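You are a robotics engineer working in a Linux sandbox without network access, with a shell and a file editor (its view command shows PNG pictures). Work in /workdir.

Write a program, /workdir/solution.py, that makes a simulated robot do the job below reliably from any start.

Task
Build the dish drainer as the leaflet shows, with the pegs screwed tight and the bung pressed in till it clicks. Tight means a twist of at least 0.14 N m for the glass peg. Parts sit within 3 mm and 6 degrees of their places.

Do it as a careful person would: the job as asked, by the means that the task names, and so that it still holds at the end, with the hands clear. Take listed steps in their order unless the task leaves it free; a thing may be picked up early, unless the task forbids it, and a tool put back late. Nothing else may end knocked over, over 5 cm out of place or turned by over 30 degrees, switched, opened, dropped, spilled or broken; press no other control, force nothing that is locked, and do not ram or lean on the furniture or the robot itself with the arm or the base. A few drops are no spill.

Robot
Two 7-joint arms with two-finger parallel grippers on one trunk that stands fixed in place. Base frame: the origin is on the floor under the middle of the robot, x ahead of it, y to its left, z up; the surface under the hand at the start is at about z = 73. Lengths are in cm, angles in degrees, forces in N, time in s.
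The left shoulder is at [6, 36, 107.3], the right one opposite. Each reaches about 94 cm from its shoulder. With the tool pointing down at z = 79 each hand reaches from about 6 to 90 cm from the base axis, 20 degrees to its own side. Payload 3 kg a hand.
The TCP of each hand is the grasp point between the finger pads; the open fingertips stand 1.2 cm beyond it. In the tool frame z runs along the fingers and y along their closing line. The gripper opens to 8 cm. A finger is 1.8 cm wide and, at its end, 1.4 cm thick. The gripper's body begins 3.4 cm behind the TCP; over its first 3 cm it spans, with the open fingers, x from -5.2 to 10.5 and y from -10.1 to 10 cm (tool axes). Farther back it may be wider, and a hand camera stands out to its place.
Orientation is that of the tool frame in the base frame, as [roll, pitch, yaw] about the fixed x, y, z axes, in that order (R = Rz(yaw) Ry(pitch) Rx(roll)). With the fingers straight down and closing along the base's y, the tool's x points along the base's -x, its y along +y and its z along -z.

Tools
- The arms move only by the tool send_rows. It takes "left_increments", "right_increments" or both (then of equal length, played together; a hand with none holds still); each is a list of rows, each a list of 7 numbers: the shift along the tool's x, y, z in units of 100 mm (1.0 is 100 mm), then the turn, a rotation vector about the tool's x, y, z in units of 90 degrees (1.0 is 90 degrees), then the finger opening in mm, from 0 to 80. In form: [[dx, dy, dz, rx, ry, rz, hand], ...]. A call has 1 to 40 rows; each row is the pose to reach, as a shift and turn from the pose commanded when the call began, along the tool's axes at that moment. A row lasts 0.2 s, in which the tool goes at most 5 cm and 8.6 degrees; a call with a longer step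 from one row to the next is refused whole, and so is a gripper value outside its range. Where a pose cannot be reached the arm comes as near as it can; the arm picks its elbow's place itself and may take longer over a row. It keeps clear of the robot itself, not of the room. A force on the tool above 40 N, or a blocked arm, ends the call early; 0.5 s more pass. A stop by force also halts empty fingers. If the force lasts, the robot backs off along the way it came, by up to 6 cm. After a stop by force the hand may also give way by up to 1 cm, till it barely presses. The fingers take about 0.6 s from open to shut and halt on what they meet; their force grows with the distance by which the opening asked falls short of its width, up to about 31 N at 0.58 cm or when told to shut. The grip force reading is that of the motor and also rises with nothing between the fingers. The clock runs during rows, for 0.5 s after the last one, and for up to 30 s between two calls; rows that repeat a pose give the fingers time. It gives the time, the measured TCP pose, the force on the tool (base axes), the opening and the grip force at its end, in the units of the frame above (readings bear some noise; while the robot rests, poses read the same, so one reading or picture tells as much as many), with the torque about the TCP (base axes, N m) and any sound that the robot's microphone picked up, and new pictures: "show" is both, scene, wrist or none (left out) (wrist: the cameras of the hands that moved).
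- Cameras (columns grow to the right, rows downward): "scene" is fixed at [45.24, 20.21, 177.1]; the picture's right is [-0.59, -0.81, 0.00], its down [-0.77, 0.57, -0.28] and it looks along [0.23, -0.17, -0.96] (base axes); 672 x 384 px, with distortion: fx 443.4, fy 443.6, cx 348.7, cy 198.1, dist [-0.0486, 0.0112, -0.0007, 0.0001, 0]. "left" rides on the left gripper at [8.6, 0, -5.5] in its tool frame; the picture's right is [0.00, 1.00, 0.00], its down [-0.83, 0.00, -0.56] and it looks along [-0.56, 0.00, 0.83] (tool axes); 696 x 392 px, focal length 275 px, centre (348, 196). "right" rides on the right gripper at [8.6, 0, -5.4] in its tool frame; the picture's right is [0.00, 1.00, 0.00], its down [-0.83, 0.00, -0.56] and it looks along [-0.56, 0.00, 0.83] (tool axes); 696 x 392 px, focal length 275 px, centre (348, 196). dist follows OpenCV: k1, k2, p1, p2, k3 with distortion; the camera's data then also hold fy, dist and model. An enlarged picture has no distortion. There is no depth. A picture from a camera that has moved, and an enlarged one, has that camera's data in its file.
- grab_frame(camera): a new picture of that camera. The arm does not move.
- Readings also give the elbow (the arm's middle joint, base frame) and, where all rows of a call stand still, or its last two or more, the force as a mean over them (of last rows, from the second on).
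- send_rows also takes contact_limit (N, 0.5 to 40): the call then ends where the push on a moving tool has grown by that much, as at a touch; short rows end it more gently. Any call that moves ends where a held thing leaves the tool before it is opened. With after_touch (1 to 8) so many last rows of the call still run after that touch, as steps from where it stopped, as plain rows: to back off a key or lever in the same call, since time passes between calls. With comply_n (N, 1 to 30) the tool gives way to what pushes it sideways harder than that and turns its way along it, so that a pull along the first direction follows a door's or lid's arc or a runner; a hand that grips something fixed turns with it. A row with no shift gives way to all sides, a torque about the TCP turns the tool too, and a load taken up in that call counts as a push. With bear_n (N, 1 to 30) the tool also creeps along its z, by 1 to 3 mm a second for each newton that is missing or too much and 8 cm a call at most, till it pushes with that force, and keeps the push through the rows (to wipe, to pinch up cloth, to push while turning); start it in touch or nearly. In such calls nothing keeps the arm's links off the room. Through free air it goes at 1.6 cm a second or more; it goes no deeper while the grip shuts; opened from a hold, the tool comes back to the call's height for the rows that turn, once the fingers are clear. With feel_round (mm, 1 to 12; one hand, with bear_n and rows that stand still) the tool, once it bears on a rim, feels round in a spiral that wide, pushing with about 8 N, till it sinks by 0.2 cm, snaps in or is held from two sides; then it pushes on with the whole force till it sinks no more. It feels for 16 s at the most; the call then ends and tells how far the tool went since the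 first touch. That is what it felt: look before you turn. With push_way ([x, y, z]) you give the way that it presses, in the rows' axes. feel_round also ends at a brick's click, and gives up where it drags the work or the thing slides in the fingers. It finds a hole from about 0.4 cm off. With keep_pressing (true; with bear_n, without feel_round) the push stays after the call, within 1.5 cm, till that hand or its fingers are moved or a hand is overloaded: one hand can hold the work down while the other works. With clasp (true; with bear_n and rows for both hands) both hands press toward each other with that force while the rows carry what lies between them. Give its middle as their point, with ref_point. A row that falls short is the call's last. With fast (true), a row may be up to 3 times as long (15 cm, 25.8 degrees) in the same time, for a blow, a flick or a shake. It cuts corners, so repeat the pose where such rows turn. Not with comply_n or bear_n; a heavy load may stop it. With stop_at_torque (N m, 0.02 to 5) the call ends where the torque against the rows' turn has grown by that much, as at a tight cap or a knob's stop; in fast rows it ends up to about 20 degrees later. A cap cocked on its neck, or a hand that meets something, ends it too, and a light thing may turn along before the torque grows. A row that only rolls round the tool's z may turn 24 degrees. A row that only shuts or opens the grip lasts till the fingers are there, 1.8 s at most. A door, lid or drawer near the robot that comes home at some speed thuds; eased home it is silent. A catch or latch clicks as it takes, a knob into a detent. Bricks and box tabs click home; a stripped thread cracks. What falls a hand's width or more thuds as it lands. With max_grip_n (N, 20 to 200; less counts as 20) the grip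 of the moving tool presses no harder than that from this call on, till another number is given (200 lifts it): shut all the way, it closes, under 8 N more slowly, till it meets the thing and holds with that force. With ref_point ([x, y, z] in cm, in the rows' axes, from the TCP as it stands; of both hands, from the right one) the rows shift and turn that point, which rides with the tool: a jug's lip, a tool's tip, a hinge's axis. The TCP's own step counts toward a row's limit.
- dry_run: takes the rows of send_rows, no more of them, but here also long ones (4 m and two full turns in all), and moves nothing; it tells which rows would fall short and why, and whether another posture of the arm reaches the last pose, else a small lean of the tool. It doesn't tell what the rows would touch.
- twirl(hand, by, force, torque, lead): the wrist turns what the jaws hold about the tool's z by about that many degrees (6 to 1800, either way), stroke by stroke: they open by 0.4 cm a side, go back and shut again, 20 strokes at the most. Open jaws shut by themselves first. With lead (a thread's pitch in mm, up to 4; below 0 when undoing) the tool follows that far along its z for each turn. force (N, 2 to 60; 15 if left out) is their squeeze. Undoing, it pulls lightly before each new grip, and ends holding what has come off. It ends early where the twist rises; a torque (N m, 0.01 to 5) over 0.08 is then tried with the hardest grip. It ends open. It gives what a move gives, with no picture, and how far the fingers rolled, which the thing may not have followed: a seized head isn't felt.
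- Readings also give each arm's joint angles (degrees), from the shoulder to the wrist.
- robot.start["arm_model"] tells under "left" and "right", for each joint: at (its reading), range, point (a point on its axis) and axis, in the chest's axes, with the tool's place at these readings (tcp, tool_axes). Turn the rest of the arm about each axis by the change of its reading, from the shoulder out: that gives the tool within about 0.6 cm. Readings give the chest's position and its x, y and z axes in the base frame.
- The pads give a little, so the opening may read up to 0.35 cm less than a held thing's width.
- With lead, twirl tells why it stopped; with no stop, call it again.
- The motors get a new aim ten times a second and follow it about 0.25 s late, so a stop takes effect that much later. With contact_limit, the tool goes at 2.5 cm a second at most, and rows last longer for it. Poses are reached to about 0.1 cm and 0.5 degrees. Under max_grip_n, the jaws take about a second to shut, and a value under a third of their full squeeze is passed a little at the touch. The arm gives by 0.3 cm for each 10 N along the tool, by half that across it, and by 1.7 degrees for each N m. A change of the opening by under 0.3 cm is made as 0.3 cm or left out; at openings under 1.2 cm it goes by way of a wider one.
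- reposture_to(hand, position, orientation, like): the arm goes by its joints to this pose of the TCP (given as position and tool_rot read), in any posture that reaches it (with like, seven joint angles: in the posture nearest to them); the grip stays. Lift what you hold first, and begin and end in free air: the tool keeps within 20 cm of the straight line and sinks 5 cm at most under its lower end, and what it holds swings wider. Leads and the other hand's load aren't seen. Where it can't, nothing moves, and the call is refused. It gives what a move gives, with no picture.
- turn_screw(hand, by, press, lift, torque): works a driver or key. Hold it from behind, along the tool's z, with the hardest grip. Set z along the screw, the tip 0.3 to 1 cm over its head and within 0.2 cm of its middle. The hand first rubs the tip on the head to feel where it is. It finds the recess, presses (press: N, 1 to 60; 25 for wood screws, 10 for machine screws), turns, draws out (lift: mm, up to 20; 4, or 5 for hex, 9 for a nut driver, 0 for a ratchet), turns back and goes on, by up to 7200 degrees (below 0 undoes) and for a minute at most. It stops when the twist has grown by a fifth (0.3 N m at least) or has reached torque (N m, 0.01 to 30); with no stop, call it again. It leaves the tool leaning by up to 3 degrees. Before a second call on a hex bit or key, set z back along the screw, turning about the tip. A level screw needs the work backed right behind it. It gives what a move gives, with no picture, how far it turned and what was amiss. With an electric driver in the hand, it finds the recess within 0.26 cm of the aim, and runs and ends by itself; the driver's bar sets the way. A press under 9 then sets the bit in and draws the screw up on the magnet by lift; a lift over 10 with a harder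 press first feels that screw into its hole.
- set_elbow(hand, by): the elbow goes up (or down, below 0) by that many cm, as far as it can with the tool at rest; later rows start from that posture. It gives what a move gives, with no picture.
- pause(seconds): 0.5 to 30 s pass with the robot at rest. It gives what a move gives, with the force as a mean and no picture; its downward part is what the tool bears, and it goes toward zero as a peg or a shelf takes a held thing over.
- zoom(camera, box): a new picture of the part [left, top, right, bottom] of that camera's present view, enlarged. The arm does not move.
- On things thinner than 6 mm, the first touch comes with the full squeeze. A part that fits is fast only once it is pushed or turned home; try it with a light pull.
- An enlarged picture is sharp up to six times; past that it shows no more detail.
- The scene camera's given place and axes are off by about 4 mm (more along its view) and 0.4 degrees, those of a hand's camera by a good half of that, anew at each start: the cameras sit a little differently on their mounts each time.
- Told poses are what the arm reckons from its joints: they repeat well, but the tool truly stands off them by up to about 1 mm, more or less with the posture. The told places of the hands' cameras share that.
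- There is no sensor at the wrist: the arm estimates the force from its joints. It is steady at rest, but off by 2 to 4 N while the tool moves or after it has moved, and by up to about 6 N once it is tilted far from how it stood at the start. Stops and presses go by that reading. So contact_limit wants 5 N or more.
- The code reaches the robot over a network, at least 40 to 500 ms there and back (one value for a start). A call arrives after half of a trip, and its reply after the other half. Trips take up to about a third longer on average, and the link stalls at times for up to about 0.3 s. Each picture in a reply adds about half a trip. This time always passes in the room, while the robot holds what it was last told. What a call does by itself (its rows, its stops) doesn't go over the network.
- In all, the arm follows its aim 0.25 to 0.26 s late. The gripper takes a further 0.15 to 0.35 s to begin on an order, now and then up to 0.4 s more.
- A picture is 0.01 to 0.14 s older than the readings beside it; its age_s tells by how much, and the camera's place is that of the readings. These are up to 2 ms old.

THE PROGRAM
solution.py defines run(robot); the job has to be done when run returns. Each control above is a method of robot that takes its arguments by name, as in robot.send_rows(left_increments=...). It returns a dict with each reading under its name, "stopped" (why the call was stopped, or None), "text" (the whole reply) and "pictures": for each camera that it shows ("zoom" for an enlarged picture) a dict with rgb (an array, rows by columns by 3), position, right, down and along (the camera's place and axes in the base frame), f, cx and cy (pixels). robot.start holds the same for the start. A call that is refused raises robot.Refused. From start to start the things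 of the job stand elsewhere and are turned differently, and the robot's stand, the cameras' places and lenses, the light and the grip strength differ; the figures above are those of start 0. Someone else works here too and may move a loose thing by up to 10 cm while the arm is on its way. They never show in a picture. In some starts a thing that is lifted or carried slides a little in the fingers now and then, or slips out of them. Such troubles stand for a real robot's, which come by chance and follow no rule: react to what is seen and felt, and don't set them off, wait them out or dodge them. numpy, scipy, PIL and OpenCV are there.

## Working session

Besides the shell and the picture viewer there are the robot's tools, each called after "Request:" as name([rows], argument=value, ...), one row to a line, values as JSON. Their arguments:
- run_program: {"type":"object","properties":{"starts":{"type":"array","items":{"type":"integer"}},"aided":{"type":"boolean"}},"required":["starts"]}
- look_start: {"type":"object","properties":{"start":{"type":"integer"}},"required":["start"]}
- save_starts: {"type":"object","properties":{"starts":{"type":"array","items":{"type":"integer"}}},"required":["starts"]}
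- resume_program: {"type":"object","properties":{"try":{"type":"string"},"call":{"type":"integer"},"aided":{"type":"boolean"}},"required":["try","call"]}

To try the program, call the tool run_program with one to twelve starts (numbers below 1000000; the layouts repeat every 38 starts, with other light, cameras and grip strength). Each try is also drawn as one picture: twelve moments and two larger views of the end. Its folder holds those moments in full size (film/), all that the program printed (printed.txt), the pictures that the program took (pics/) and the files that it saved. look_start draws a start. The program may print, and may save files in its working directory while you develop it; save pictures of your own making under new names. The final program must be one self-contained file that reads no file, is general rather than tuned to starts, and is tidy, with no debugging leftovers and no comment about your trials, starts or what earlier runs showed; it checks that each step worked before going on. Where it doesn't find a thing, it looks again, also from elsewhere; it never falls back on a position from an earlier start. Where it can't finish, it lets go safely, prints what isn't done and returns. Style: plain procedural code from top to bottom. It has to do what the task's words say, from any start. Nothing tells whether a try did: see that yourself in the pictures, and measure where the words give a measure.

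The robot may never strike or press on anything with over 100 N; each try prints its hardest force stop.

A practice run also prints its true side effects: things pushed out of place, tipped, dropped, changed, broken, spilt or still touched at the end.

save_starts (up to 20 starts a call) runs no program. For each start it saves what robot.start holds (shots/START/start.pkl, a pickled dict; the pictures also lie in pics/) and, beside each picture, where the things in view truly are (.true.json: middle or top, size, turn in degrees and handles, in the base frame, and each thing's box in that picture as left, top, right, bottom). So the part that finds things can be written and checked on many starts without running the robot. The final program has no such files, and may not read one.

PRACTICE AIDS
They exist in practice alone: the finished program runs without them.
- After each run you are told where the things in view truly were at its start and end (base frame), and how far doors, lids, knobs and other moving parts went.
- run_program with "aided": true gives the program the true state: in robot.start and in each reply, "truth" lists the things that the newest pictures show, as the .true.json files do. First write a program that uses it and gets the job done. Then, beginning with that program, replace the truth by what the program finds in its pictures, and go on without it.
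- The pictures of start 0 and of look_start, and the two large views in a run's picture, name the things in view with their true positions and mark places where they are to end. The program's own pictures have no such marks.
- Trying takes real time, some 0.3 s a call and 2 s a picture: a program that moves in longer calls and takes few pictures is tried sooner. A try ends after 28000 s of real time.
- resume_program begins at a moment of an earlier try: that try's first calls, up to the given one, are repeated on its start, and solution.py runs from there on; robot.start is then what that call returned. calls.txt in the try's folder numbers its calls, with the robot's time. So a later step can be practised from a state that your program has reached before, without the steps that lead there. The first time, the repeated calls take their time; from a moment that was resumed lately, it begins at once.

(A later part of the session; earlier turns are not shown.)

```bash
cd /workdir && ls && wc -l src/*.py && cat src/35_room.py
```

```text
build.py
e1.py
e10.py
e11.py
e12.py
e13.py
e14.py
e15.py
e2.py
e3.py
e4.py
e5.py
e6.py
e7.py
e8.py
e9.py
ed.py
efull.py
ev.sh
ev2.sh
ev3.sh
geo.py
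lg.sh
lib0.py
lib1.py
lint.py
mock.py
mont.py
pics
runs
shots
solution.py
src
src_021
start0
t1.py
t10.py
t11.py
t12.py
t13.py
t14.py
t15.py
t16.py
t17.py
t18.py
t19.py
t2.py
t20.py
t21.py
t22.py
t23.py
t24.py
t25.py
t26.py
t27.py
t28.py
t29.py
t3.py
t30.py
t31.py
t32.py
t33.py
t34.py
t35.py
t36.py
t37.py
t38.py
t39.py
t4.py
t40.py
t41.py
t42.py
t43.py
t44.py
t45.py
t46.py
t47.py
t48.py
t49.py
t5.py
t50.py
t51.py
t52.py
t53.py
t54.py
t55.py
t56.py
t57.py
t58.py
t59.py
t6.py
t60.py
t61.py
t62.py
t63.py
t64.py
t65.py
t66.py
t67.py
t7.py
t70.py
t8.py
t9.py
v
   94 src/10_head.py
  131 src/15_parts.py
  261 src/20_vision.py
  156 src/30_motion.py
  114 src/35_room.py
  137 src/40_look.py
  293 src/45_find.py
  115 src/50_plan.py
  244 src/60_handle.py
  337 src/70_fit.py
   49 src/80_run.py
   18 src/90_dbg.py
    6 src/91_dev.py
 1955 total


# ---------------------------------------------------------------- keeping clear of things

CELL, MAP_CORNER = 0.2, np.float32([10, -90])
HAND_BOXES = [  # body, clamp, camera (two), its stalk, flange; in the tool's frame
    ((-3.1, 3.1), (-10.1, 10.1), (-9.9, -3.4)), ((-5.3, -3.1), (-2.6, 2.6), (-9.9, -4.6)),
    ((7.0, 9.7), (-2.0, 2.0), (-8.5, -5.0)), ((9.7, 10.6), (-2.0, 2.0), (-8.5, -5.7)),
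    ((3.1, 7.0), (-1.0, 1.0), (-9.0, -6.0)), ((-5.3, 5.3), (-5.3, 5.3), (-20.0, -10.0))]


def skin(box, gap):
    """Points on the faces of a box, but for its rear one."""
    points = block(*[np.linspace(a, b, int(abs(b - a) / gap) + 2) for a, b in box])
    return points[np.any(points == points.max(0), axis=1) | np.any((points == points.min(0))[:, :2], axis=1)]


HAND_SKIN = np.vstack([skin(box, 0.9) for box in HAND_BOXES[:-1]] + [skin(HAND_BOXES[-1], 1.8)])
JOINT_SKIN = lathe((0, -7), (2, -6.7), (4, -5.7), (5.5, -4.3), (7, 0))[::2]


def hand_points(opening):
    roots = [skin(((-1, 1), (side * (opening / 2 + a), side * (opening / 2 + b)), z), 0.7) for side in (-1, 1)
             for a, b, z in ((0.8, 2.2, (-2.0, -0.6)), (1.2, 3.0, (-3.4, -2.0)))]
    ends = [skin(((-0.9, 0.9), (side * opening / 2, side * (opening / 2 + 1.4)), (-0.6, 1.2)), 0.7) for side in (-1, 1)]
    return np.vstack([HAND_SKIN] + roots + ends)


def filling(kind):
    """Points all through a part, its corners among them."""
    chance = np.random.default_rng(0)
    points = [corners_of(kind)]
    for corners, _ in KIT[kind]["pieces"]:
        a, b = corners[chance.integers(len(corners), size=(2, 600 // len(KIT[kind]["pieces"])))]
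        points.append(a + chance.random((len(a), 1)) * (b - a))
    return np.vstack(points)


def relief(pieces, grow=0):
    """A map of heights: the table, the board and the base's floor, and these convex pieces."""
    heights = np.full((600, 900), S["board"][2, 3] - BOARD_THICKNESS, np.float32)
    pieces = [carry(S["board"], BOARD), carry(S["base"], TRAY)] + pieces
    for piece in sorted(pieces, key=lambda corners: corners[:, 2].max()):
        cells = ((piece[:, :2] - MAP_CORNER) / CELL)[:, ::-1].astype(np.float32)
        cv2.fillConvexPoly(heights, np.round(cv2.convexHull(cells)).astype(np.int32), float(piece[:, 2].max()))
    return cv2.dilate(heights, np.ones((2 * grow + 1,) * 2, np.uint8))


def standing(*without):
    """The parts whose places are known, but for these and those in a hand."""
    return [part for part in S["parts"] if part["pose"] is not None
            and not any(part is gone for gone in without + tuple(S["held"].values()))]


def silhouettes(*without):
    return [piece for part in standing(*without) for piece in pieces_of(part)]


def surroundings(*without, grow=1):
    fixed = [carry(S["base"], piece) for piece in ON_BASE] + [carry(S["board"], piece) for piece in ON_BOARD]
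    loose = [carry(part["pose"], piece) for part in standing(*without)
             for piece in KIT[part["kind"]].get("shell") or [corners for corners, _ in KIT[part["kind"]]["pieces"]]]
    return relief(fixed + loose, grow)


def level_at(heights, points):
    cells = (np.float32(points[..., :2]) - MAP_CORNER) / np.float32(CELL) + np.float32(0.5)
    return np.take(heights, cells[..., 0].astype(np.int32) * heights.shape[1] + cells[..., 1].astype(np.int32),
                   mode="clip")


def headroom(heights, points):
    return np.min(points[..., 2] - level_at(heights, points), -1)


def room(hand, T, points, heights):
    """For each tool pose of T, how far the wrist and these points of the tool's frame are above things."""
    wrist, forearm = posture(hand, T)[:2]
    arm = np.concatenate([(S["shoulder"][hand] + wrist - back * forearm)[:, None] + JOINT_SKIN for back in (0, 12)], 1)
    points = np.float32(np.c_[points, np.ones(len(points))].T)
    free = [headroom(heights, (np.float32(T[k:k + 50, :3]) @ points).transpose(0, 2, 1)) for k in range(0, len(T), 50)]
    return np.minimum(headroom(heights, arm), np.concatenate(free))


def travel(hand, target, opening=None, margin=1.5):
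    """Goes to the target: up, across and down where something stands in the way."""
    start, part = tool(hand), S["held"].get(hand)
    points = hand_points(max(S["opening"][hand], opening or 0))
    if part:
        points = np.vstack([points, carry(part["in_hand"], filling(part["kind"]))])
    way = np.array([start] + line(hand, start, target, 1.0, 4.0))
    short = margin - room(hand, way, points, surroundings(grow=4))
    stops = [target]
    if short.max() > 0:
        level = min(np.max((way[:, 2, 3] + short)[short > 0]), S["board"][2, 3] + 32)
        stops = [raised(T, max(level - T[2, 3], 0)) for T in (start, target)] + stops
    poses = []
    for a, b in zip([start] + stops, stops):
        if not np.allclose(a, b):
            poses += line(hand, a, b, *((4.5, 8.0) if part else (7.0, 16.0)))
            poses.append(b)
    return sweep(hand, poses, opening, fast=not part)


def park(hand):
    place = PARK[hand] + S["board"][:3, 3] * (0, 1, 1)
    if np.linalg.norm(tool(hand)[:3, 3] - place) > 3:
        travel(hand, facing(place))


def bring_in(hand, target, opening=None):
    """Travels with one hand, once the other is out of the way."""
    park(other(hand))
    return travel(hand, target, opening)
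```

```bash
cd /workdir && cat src/70_fit.py
```

```text
# ---------------------------------------------------------------- fitting

# how deep each part goes into its place, how far short of that it may seem to stay, and the push that ends it
FITS = {"rail": (STUD_TOP - BOSS_TOP, 0.3, 12), "peg": (0.5, 0.3, 0), "hoop": (1.4, 0.35, 10),
        "bung": (0.8, 0.65, 27), "holder": (1.15, 0.45, 0), "divider": (8.6, 0.5, 0)}
THREAD, PITCH = 0.4, 0.1  # a peg's travel on its stud, in all and in one turn
TIGHT = 0.14  # in N m; more than this is asked of the wrist, whose twist is only an estimate


def base_moved(base):
    for part in S["parts"]:
        if part["fitted"]:
            part["pose"] = base @ inv(S["base"]) @ part["pose"]
    S["base"] = base


def seek_base(hand):
    """Looks for the base from above. Returns whether it was found."""
    for yaw, distance in ((0, 36), (40, 42), (-40, 42)):
        bring_in(hand, viewpoint(hand, S["base"][:3, 3], distance, yaw * side_of(hand), 8))
        base = find_base(snap(hand))
        if base is not None:
            base_moved(base)
            return True
    return False


def follow_base(view, hiding):
    """Corrects the base's pose from a view at close range. Returns whether it was where it was thought to be."""
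    base, quality = fit(BASE, S["base"], [view], (0.1, 0.1, 0.02, 0, 0, 0.2), 0.45, None, silhouettes() + hiding)
    note("base q%.2f" % quality, as_six(inv(S["base"]) @ base), as_six(inv(S["board"]) @ base))  # dbg
    if quality > 0.6:
        base_moved(base)
    return quality > 0.6


def socket(kind, view, hiding):
    """The base's pose as told by the edges right at the place for this kind of part, and how well they show."""
    hosts = [part for part in standing() if part["fitted"]
             and part["kind"] == {"peg": "rail", "hoop": "rail", "divider": "holder"}.get(kind)]
    rims = {"bung": [DRAIN_RIM], "holder": [FRAME_RIM]}.get(kind, []) + [
        (carry(inv(S["base"]) @ part["pose"], rim), way, material)
        for part in hosts for rim, way, material in KIT[part["kind"]]["rims"]]
    pivot = S["base"] @ shift(*np.vstack([rim for rim, _, _ in rims] or [UP]).mean(0))
    base, quality = fit({"pieces": [], "rims": rims}, S["base"], [view], (0.06, 0.06, 0, 0, 0, 0.1), 0.3, pivot,
                        silhouettes(*hosts) + hiding)
    note("socket q%.2f" % quality, as_six(inv(pivot) @ base @ inv(S["base"]) @ pivot))  # dbg
    return base if quality > 0.5 else S["base"], quality


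def sight(hand, goal, height):
    """Hovers over the goal and looks at the held part and the base. Returns the tool pose that fits the part."""
    for sought in (False, True):
        part = S["held"][hand]
        travel(hand, raised(S["base"] @ goal, height) @ inv(part["in_hand"]))
        if not holding(hand):
            return None
        view = snap(hand)
        if not check_grip(hand, view):
            return None
        hiding = pieces_of(dict(part, pose=view["tool"] @ part["in_hand"]))
        there = follow_base(view, hiding)
        base, quality = socket(part["kind"], view, hiding)
        if there or sought or quality > 0.8:
            return base @ goal @ inv(part["in_hand"])
        if not seek_base(hand) or not holding(hand):
            break
    return None


def line_up(hand, T):
    """Brings the held part, with the tool at T, as near to its place as the arm allows."""
    part = S["held"].get(hand)
    corners = carry(part["in_hand"], corners_of(part["kind"])) if part else np.zeros((1, 3))
    for _ in range(3):
        move(hand, T, step=1.0)
        if np.linalg.norm((carry(T, corners) - carry(tool(hand), corners))[:, :2], axis=1).max() < 0.08:
            break


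def wiggle(hand, T, phase):
    """Bears lightly on the held part and stirs it about the place of T, so that it finds its way in."""
    here = shift(*(T - tool(hand))[:2, 3] / 2, 0) @ tool(hand)
    poses = []
    for k in range(1, 25):
        radius, a = 0.28 * np.sin(np.pi * k / 24), k + phase
        twist = turn("z", 2.5 * radius * np.sin(1.7 * a))
        poses.append(shift(radius * np.cos(a), radius * np.sin(a), 0) @ here @ twist)
    send(hand, poses, bear_n=6, push_way=[float(x) for x in -tool(hand)[2, :3]])
    ease(hand)


def lower(hand, level):
    """Goes down a little past this level, or till the held part meets something."""
    way = tool(hand)[2, 3] - level + 0.4
    move(hand, raised(tool(hand), -way), step=0.15 if way < 5 else 0.25, contact_limit=7)


def corner_first(hand, T):
    """Dips a corner of the holder into the frame, slides it into the frame's corner, and lets the rest follow."""
    corner = shift(*carry(T @ S["held"][hand]["in_hand"], (0, 0, 0))) @ S["base"] @ shift(-4.2, 2.8, 0)
    corner[:3, 3] -= S["base"][:3, 3]
    tilt = nudge([0, 0, 0, -4, -3, 0])

    def held(inward, height, lean):
        return corner @ shift(inward, -inward, height) @ lean @ inv(corner) @ T

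    depth = FITS["holder"][0]
    line_up(hand, held(0.35, depth + 0.3, tilt))
    lower(hand, held(0, depth - 0.35, tilt)[2, 3])
    height = tool(hand)[2, 3] - held(0, 0, tilt)[2, 3]
    note("insert corner dipped %.2f" % (depth - height))  # dbg
    move(hand, held(-0.25, height + 0.03, tilt), step=0.15, contact_limit=10)
    lower(hand, held(0, 0.4, tilt)[2, 3])
    height = tool(hand)[2, 3] - held(0, 0, tilt)[2, 3]
    note("insert corner dipped %.2f" % (depth - height))  # dbg
    move(hand, held(-0.1, height + 0.1, UPRIGHT), step=0.2, contact_limit=10)


def insert(hand, goal):
    """Lowers the held part into its place, stirring it where it catches. Returns whether it went in."""
    kind = S["held"][hand]["kind"]
    depth, slack, force = FITS[kind]
    clicks = S["clicks"]
    for _ in range(3):
        T = sight(hand, goal, depth + 1.5)
        if T is None:
            return False

        def short():
            return tool(hand)[2, 3] - T[2, 3]

        if kind == "holder":
            corner_first(hand, T)
        else:
            line_up(hand, raised(T, depth + 0.3))
        for phase in range(4):
            if phase:
                wiggle(hand, T, 2 * phase)
                note("insert wiggled", "short %.2f" % short())  # dbg
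            if short() > (slack if phase else 0) and (phase == 0 or kind in ("rail", "divider")):
                lower(hand, T[2, 3])
            note("insert", kind, "short %.2f" % short(), "of", depth)  # dbg
            if force and (short() < slack or kind == "bung"):
                push(hand, force + 4 * phase * (kind == "bung"), max(short(), 0))
                note("insert pushed", "short %.2f" % short(), S["clicks"])  # dbg
            if not holding(hand):
                return False
            if short() < slack or S["clicks"] > clicks or (kind == "bung" and phase == 2):
                return True
        move(hand, raised(T, depth + 1.5), step=0.8)
        if not holding(hand):
            return False
    return False


def press_home(hand, part):
    """Presses on the bung with the closed fingertips. Returns whether it clicked or went all the way down."""
    clicks, top = S["clicks"], carry(part["pose"], (0, 0, 2.2 + 1.15))
    tools = np.array([facing(top, yaw, lean) for yaw in range(-180, 180, 10) for lean in (0, -8, 8)])
    free = room(hand, tools, hand_points(0), surroundings(part))
    T = tools[np.argmin(strain(hand, tools) + 10 * np.maximum(0.7 - free, 0) + 100 * (1 + tools[:, 2, 2]))]
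    travel(hand, raised(T, 2.5), 0.0)
    for force in (31, 36):
        if S["clicks"] == clicks:
            line_up(hand, raised(T, 1.1))
            push(hand, force, 1.1)
    short = tool(hand)[2, 3] - T[2, 3]
    note("pressed home", "short %.2f" % short, S["clicks"] - clicks)  # dbg
    back_off(hand)
    return S["clicks"] > clicks or abs(short) < 0.18


def screw(hand):
    """Turns the peg between the fingers till its twist rises. Returns whether it is surely tight."""
    for _ in range(4):
        S["reply"] = S["robot"].twirl(hand=hand, by=1800, force=30, torque=1.5 * TIGHT, lead=10 * PITCH)
        told(hand, 0, "twirl", tool(hand))  # dbg
        why = S["reply"]["stopped"] or ""
        slip = re.search(r"at about ([\d.]+) N m", why)
        if "torque asked" in why or (slip and float(slip[1]) > 1.25 * TIGHT):
            return True
        if "nothing" in why:
            break
    return False


def screw_again(peg):
    """Grips a peg anew where it stands on its stud and turns it on. Returns whether it is tight."""
    place = inv(S["base"]) @ peg["pose"]
    for _ in range(5):
        leg = route(peg, peg["pose"], surroundings(peg), False)
        if leg is None:
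            break
        tight = take(peg, leg, 0) and screw(leg["hand"])
        if leg["hand"] in S["held"]:
            let_go(leg["hand"])
        peg["pose"] = S["base"] @ place
        if tight:
            return True
        seek_base(leg["hand"])
    return False


def as_seen(part, views, proud=0.0):
    """The pose of a part in its place as the views show it, sunk or leaning, and how well it shows."""
    kind, place = part["kind"], raised(part["pose"], proud)
    sunk = [carry(place, np.minimum(corners, (99, 99, FITS[kind][0]))) for corners, _ in KIT[kind]["pieces"]
            if kind in ("hoop", "divider") and corners[:, 2].min() < FITS[kind][0]]
    spread = (0.03, 0.03, 0.2, 1.5, 0.2, 0.3) if kind == "hoop" else (0.03, 0.03, 0.2, 0.5, 0.5, 0.5)
    pose, quality = fit(KIT[kind], place, views, spread, 0.8, place, in_front(views[0], part) + sunk)
    note("in place", kind, "q%.2f" % quality, as_six(inv(place) @ pose))  # dbg
    return pose, quality


def in_place(part, hand, proud=0.0):
    """Looks whether the part sits in its place: at once, and in doubt again from several sides."""
    def sits(views):
        pose, quality = as_seen(part, views, proud)
        off = as_six(inv(part["pose"]) @ pose)
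        return quality > 0.5 and np.hypot(*off[:2]) < 0.4 and off[2] < proud + 0.3 and np.linalg.norm(off[3:]) < 6

    view = snap(hand)
    follow_base(view, [])
    if sits([view]):
        return True
    seek_base(hand)
    return sum(sits([view]) for view in look_around(centre_of(part), 24, 9, hand)) > 1


def install(kind, goal):
    """Fetches a part of this kind and fits it at the goal, a pose in the base's frame. Returns whether it sits."""
    parts = [part for part in S["parts"] if part["kind"] == kind and not part["fitted"]]
    for _ in range(5):
        got = fetch(parts, S["base"] @ goal)
        if got is None:
            return False
        hand, turned = got[0], inv(S["base"]) @ got[1]
        part, clicks = S["held"][hand], S["clicks"]
        if insert(hand, turned):
            tight = kind == "peg" and screw(hand)
            let_go(hand)
            part["pose"], part["fitted"] = S["base"] @ raised(turned, -THREAD * (kind == "peg")), True
            if tight or S["clicks"] > clicks:
                if not follow_base(snap(hand), []):  # the twist may have shifted it
                    seek_base(hand)
                return True
            if in_place(part, hand, {"peg": 0.25, "bung": 0.55}.get(kind, 0)):
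                if kind == "peg":
                    return screw_again(part)
                if kind != "bung" or press_home(hand, part):
                    return True
            part["pose"], part["fitted"] = None, False
        elif holding(hand):
            put_back(hand)
    return False


def straighten(hoop, pose):
    """Sets the fingers astride a leaning hoop and slowly pushes its top till it stands upright in its holes."""
    costs, tools = access("hoop", hoop["pose"], surroundings(hoop))
    h, g = np.unravel_index(np.argmin(costs + grips_of("hoop")[2]), costs.shape)
    hand, upright = HANDS[h], raised(tools[h, g], 0.2)
    aside = (pose @ inv(hoop["pose"]) @ upright - upright)[:3, 3] * (1, 1, 0)
    leaning = shift(*aside) @ upright
    bring_in(hand, raised(leaning, 4), 1.25)
    line_up(hand, raised(leaning, 1.6))
    if move(hand, leaning, step=0.3, contact_limit=6) or tool(hand)[2, 3] < leaning[2, 3] + 0.3:
        move(hand, shift(*-0.2 * unit(aside)) @ upright, step=0.1)
        move(hand, upright, step=0.1)
    back_off(hand)


def hoops_upright():
    """Looks along the fitted hoops and straightens those that lean. Returns whether all stand upright."""
    hoops = [part for part in S["parts"] if part["kind"] == "hoop" and part["fitted"]]
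    for attempt in range(5):
        target = np.mean([centre_of(hoop) for hoop in hoops], 0)
        views = [viewpoint(hand, target, 26, heading(S["base"][:3, 0]), 8) for hand in HANDS]
        h = np.argmin([strain(hand, T) + 2 * (hand == "right") for hand, T in zip(HANDS, views)])
        bring_in(HANDS[h], views[h], 8.0)
        view = snap(HANDS[h])
        follow_base(view, [])
        seen = [(hoop, *as_seen(hoop, [view])) for hoop in hoops]
        leaning = [(hoop, pose) for hoop, pose, quality in seen if quality > 0.5 and angle(pose[:3, 2], UP) > 1.9]
        if not leaning or attempt == 4:
            return not leaning
        for hoop, pose in leaning:
            straighten(hoop, pose)


def draw_nearer():
    """Pulls the base a little toward the robot if a stud lies too far off for an upright hand."""
    def out_of_reach(by):
        tops = [carry(S["base"], (STUD_X - by, y, RAIL_TOP + 7.7)) for y in STUD_Y]
        return any(min(strain(hand, facing(top)) for hand in HANDS) > 1.2 for top in tops)

    by = next((by for by in np.arange(0, 4.6, 0.3) if not out_of_reach(by)), 4.6)
    if by:
        behind_rim = S["base"] @ facing((-7.4, 0, TRAY_FLOOR + 1.5))
        hand = min(HANDS, key=lambda h: strain(h, behind_rim))
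        bring_in(hand, raised(behind_rim, 4), 5.0)
        move(hand, behind_rim, step=0.5, contact_limit=7)
        move(hand, tool(hand) @ shift(by + 0.7, 0, 0), step=0.4, contact_limit=20)
        move(hand, tool(hand) @ shift(-0.5, 0, 0))
        back_off(hand)
        base_moved(S["base"] @ shift(-by, 0, 0))
        seek_base(hand)


def get_ready():
    """Finds the base, learns how the cameras sit and notes where the parts lie. Returns whether that went well."""
    S["board"] = S["base"] = shift(70, 0, 74)  # the middle of the area that is searched
    S["parts"] = [{"kind": kind, "pose": None, "seen": None, "fitted": False, "sure": False}
                  for kind in KIT for _ in range(KIT[kind]["count"])]
    move("left", facing((53, 43, 103)))
    move("right", facing((54, -5, 110)))
    base = find_base(snap("right"))
    if base is not None:
        S["base"] = base
    elif not seek_base("right"):
        return False
    S["board"], S["mapped"], bases = S["base"], True, []
    for hand in ("right", "left"):
        base, quality = learn_camera(hand)
        if quality < 0.9 and seek_base(hand):
            base, quality = learn_camera(hand)
        if quality < 0.6:
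            return False
        bases.append(as_six(base) * (1, 1, 1, 0, 0, 1))
        S["board"] = S["base"] = nudge(np.mean(bases, 0))
        survey(hand, (1, 28 * side_of(hand), 0))
    for part in S["parts"]:
        part["sure"] = part["kind"] != "bung"
    return True
```

```bash
cd /workdir && cat src/60_handle.py
```

```text
# ---------------------------------------------------------------- taking and leaving

def in_front(view, part):
    """The pieces of other parts that are nearer to the camera than this one."""
    distance = np.linalg.norm(centre_of(part) - eye(view)[:3, 3])
    return [piece for piece in silhouettes(part) if np.linalg.norm(piece.mean(0) - eye(view)[:3, 3]) < distance]


def holding(hand):
    """Whether the fingers are still as far apart as the part is wide; if not, the part counts as lost."""
    part = S["held"].get(hand)
    if part and reading(hand, "width") < max(part["width"] - 0.45, 0.15):
        note("LOST", part["kind"], S["reply"]["stopped"])  # dbg
        part.update(seen=tool(hand)[:3, 3] * (1, 1, 0) + UP * S["board"][2, 3], pose=None)
        del S["held"][hand]
    return hand in S["held"]


def back_off(hand, opening=None):
    """Draws the open fingers away from what they were round."""
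    if opening is not None:
        grip(hand, opening)
    back = tool(hand) @ BACK
    send(hand, line(hand, tool(hand), back, 1.5) + line(hand, back, raised(back, 5)))


def take(part, leg, lift=3):
    """Looks at the part once more, grips it and lifts it. Returns whether the hand holds it."""
    hand, kind = leg["hand"], part["kind"]
    width, opening, deeper = leg["span"]
    if not bring_in(hand, raised(leg["take"] @ BACK, 5), opening):
        return False
    view = look(hand, np.vstack(pieces_of(part)), 2.0)
    pivot = shift(*centre_of(part)) @ turn("z", heading(part["pose"][:3, 0]))
    spread = (0.5, 0.5, 0.02, 1.0 if kind == "hoop" else 0.2, 0.2, 3)
    pose, quality = fit(KIT[kind], part["pose"], [view], spread, 0.7, pivot, in_front(view, part))
    note("take", kind, hand, "q%.2f" % quality, as_six(inv(part["pose"]) @ pose), pose[:3, 3])  # dbg
    if quality < (0.35 if kind == "hoop" else 0.5):
        part["pose"] = None
        return False
    moved, T = apart(kind, pose, part["pose"]), pose @ inv(part["pose"]) @ leg["take"]
    part["pose"], part["seen"] = pose, carry(pose, middle_of(kind))
    if moved > 0.8:
        return False
    move(hand, T @ BACK)
    move(hand, T @ shift(0, 0, deeper), step=0.3 if deeper else 0.5, contact_limit=8)
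    if deeper:
        ease(hand)
    miss = as_six(inv(T) @ tool(hand))
    if np.linalg.norm(miss[:3] - (0, 0, deeper / 2)) < 0.45 and -0.35 < grip(hand, 0) - width < 0.25:
        S["held"][hand] = part
        part.update(in_hand=inv(leg["grip"] @ nudge(miss * (1, 0, 1, 0, 1, 0))), home=T @ inv(leg["grip"]))
        part.update(width=width, opening=opening)
        move(hand, raised(tool(hand), lift), step=0.8)
        return holding(hand)
    back_off(hand, opening)
    part["pose"] = None
    return False


def check_grip(hand, view):
    """Finds from the view how the part now lies between the fingers: as it was taken, or slid.

    Returns whether it shows that clearly enough to be fitted."""
    part = S["held"][hand]
    shape, pose = KIT[part["kind"]], view["tool"] @ part["in_hand"]
    roll, pitch = {"hoop": (2, 1), "peg": (0.2, 0.2)}.get(part["kind"], (0.3, 1))
    found, quality = fit(shape, pose, [view], (0.04, 0.02, 0.04, roll, 0.6 * pitch, 0.3), 0.3, view["tool"])
    note("in hand", part["kind"], "q%.2f" % quality, as_six(inv(view["tool"]) @ found @ inv(part["in_hand"])))  # dbg
    for drop in (0, 0.6, 1.2) if quality < 0.9 else ():
        start = pose if not drop else view["tool"] @ shift(*-drop * view["tool"][2, :3] * (1, 0, 1)) @ part["in_hand"]
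        slid, better = fit(shape, start, [view], (0.1, 0.02, 0.2, roll, 3 * pitch, 0.3), 0.7, view["tool"])
        note("   slid?", "q%.2f" % better, as_six(inv(view["tool"]) @ slid @ inv(part["in_hand"]))) if better > quality + 0.03 else 0  # dbg
        if better > quality + 0.12:
            found, quality = slid, better - 0.1
    if quality > 0.35:
        part["in_hand"] = inv(view["tool"]) @ found
    return quality > (0.2 if part["kind"] == "bung" else 0.4)


def let_go(hand):
    part = S["held"].pop(hand)
    part["pose"] = tool(hand) @ part["in_hand"]
    part["seen"] = centre_of(part)
    if part["kind"] == "hoop":  # it comes to rest between the fingers before they open wide
        send(hand, [tool(hand)] * 5, 0.95)
    back_off(hand, part["opening"])


def set_down(hand, target):
    """Stands the held part on the table, at this pose."""
    part = S["held"][hand]
    travel(hand, raised(target, 3) @ inv(part["in_hand"]))
    if holding(hand):
        part["sure"] = check_grip(hand, snap(hand)) and part["kind"] != "bung"
        T = target @ inv(part["in_hand"])
        if move(hand, raised(T, 0.6), step=0.5, contact_limit=8):
            move(hand, raised(T, -0.15), step=0.15, contact_limit=6)
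    if holding(hand):
        let_go(hand)
        part["pose"] = target


def put_back(hand):
    """Sets the held part down on a free spot of the table if the hand reaches one, else where it came from."""
    part, heights = S["held"][hand], surroundings()
    places = [T @ twin for T in lay_bys(part, heights) for twin in twins_of(part["kind"])]
    tools = np.array([T @ inv(part["in_hand"]) for T in places + [part["home"]]])
    costs = strain(hand, tools) + 20 * (1 + tools[:, 2, 2])
    costs[room(hand, tools, hand_points(part["opening"]), heights) < 0.1] = np.inf
    costs[-1] = 20
    set_down(hand, tools[np.argmin(costs)] @ part["in_hand"])


def drag(part):
    """Lays the fingertips on a part that is hemmed in and draws it to where it can be gripped, if there is a way."""
    kind, heights, options = part["kind"], surroundings(part), []
    points = carry(part["pose"], filling(kind))
    crest = points[points[:, 2] > points[:, 2].max() - 0.25]
    top = crest[np.argmin(np.linalg.norm(crest - crest.mean(0), axis=1))] + 1.2 * UP
    tools = np.array([facing(top, yaw, lean) for yaw in range(-180, 180, 15) for lean in (0, -20, 20)])
    bare = surroundings(part, grow=0)
    for way in circle(3.0, 0, 12):
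        before, after = headroom(bare, points), min(headroom(bare, points + share * way) for share in (0.5, 1))
        if after > min(before, 0) - 0.2:
            effort = np.min(access(kind, shift(*way) @ part["pose"], heights)[0])
            for hand in HANDS:
                free = np.minimum(*[room(hand, T, hand_points(0), heights) for T in (tools, shift(*way) @ tools)])
                costs = strain(hand, tools) + 30 * (1 + tools[:, 2, 2]) + np.where(free < 0.2, np.inf, 0)
                options.append((effort + costs.min(), hand, tools[costs.argmin()], way))
    cost, hand, T, way = min(options, key=lambda option: option[0], default=(np.inf,) * 4)
    note("drag", kind, cost, hand, way)  # dbg
    if cost < np.inf:
        T = shift(*-0.2 * way) @ T
        bring_in(hand, raised(T, 4), 0.0)
        move(hand, raised(T, 0.8))
        lower(hand, T[2, 3] - 0.3)
        send(hand, line(hand, tool(hand), shift(*way) @ tool(hand), 0.25), bear_n=5)
        back_off(hand)
        part.update(seen=centre_of(part) + way / 2, sure=False)
    return cost < np.inf


def bring(part, pose):
    """Fetches the part and sets it down at this pose. Returns whether it was let go there."""
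    got = fetch([part], pose)
    if got:
        set_down(*got)
    return bool(got) and part["pose"] is not None


def hang_up(hoop, goal):
    """Lays the bar of a hoop that can't go straight to its holes across the holder's rim, where it swings upright.

    Returns whether there was a way to try that."""
    if hoop["kind"] != "hoop" or goal[2, 2] < 0.999:
        return False
    holder = next(part for part in S["parts"] if part["kind"] == "holder")
    heights = surroundings(holder, grow=45)
    spots = [S["board"] @ shift(-25, y, -BOARD_THICKNESS) @ turn("z", 90) for y in (0, 12, -12)]
    spot = min(spots, key=lambda T: round(float(level_at(heights, T[:3, 3]))))

    def on_rim(tilt):
        return spot @ shift(0, 0, 9.25) @ turn("z", 90) @ turn("x", tilt) @ shift(0, 0, -8.23)

    poses = [on_rim(way * np.clip(angle(hoop["pose"][:3, 2], UP), 5, 100)) for way in (1, -1)]
    costs = [(route(hoop, T, surroundings(hoop)) or {"cost": np.inf})["cost"] for T in poses]
    if min(costs) == np.inf:
        return False
    if (holder["pose"] is None or apart("holder", holder["pose"], spot) > 0.5) and not bring(holder, spot):
        return False
    if bring(hoop, poses[np.argmin(costs)]):
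        S["reply"] = S["robot"].pause(seconds=30)  # till it has stopped swinging
        S["calls"] += 1  # dbg
        hoop.update(pose=on_rim(0), seen=carry(on_rim(0), middle_of("hoop")), sure=True)
    return True


def clear_way(part):
    """Moves aside the loose part that most hinders the hand at this one. Returns whether there was one."""
    def effort(*gone):
        return np.min(access(part["kind"], part["pose"], surroundings(part, *gone))[0] + grips_of(part["kind"])[2])

    def distance(neighbour):
        return np.linalg.norm(centre_of(neighbour) - centre_of(part))

    loose = [p for p in standing(part) if not p["fitted"] and p["kind"] not in SLOTS and distance(p) < 16]
    if effort() < np.inf or effort(*loose) == np.inf:
        return False
    for neighbour in sorted(loose, key=lambda p: (effort(p), distance(p))):
        leg = route(neighbour, None, surroundings(neighbour))
        note("clear way", neighbour["kind"], centre_of(neighbour), leg is not None)  # dbg
        if leg:
            if take(neighbour, leg):
                set_down(leg["hand"], leg["leave"] @ inv(leg["grip"]))
            return True
    return False


def in_the_way(part):
    """Whether the part lies on the base or in front of it."""
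    x, y, _ = carry(inv(S["base"]), centre_of(part))
    return x < 12 and abs(y) < 19


def astray(part):
    return in_the_way(part) or (part["kind"] == "hoop" and part["pose"][2, 2] < 0.99)


def threaded(part):
    """Whether this is a hoop that passes under another one, which would come along with it."""
    bars = [np.minimum(piece, (999, 999, piece[:, 2].min()))
            for hoop in standing(part) if hoop["kind"] == "hoop" for piece in pieces_of(hoop)]
    return part["kind"] == "hoop" and headroom(relief(bars), carry(part["pose"], filling("hoop"))) < -1.5


def fetch(parts, goal):
    """Gets one of these like parts into a hand that can bring it to the goal.

    Returns the hand and the part's pose to be, or None."""
    missing = set()
    for _ in range(14):
        for k, part in enumerate(parts):
            if part["pose"] is not None and not part["sure"]:
                inspect(part)
            if part["pose"] is None and k not in missing and not locate(part):
                missing.add(k)
        loose = [part for part in parts if part["pose"] is not None and not threaded(part)]
        loose.sort(key=lambda p: (not astray(p), (route(p, goal, surroundings(p), False) or {"cost": 99})["cost"]))
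        for part in loose:
            leg = route(part, goal, surroundings(part))
            if leg or (astray(part) and hang_up(part, goal)) or (in_the_way(part) and drag(part)):
                break
        else:
            if not any(clear_way(part) or hang_up(part, goal) or drag(part) for part in loose):
                return None
        if leg: note("leg", part["kind"], leg["hand"], "%.1f" % leg["cost"], leg["last"], lean_and_yaw(leg["hand"], leg["take"]), lean_and_yaw(leg["hand"], leg["leave"]))  # dbg
        if leg and take(part, leg):
            if leg["last"]:
                return leg["hand"], leg["leave"] @ inv(leg["grip"])
            set_down(leg["hand"], leg["leave"] @ inv(leg["grip"]))
    return None
```

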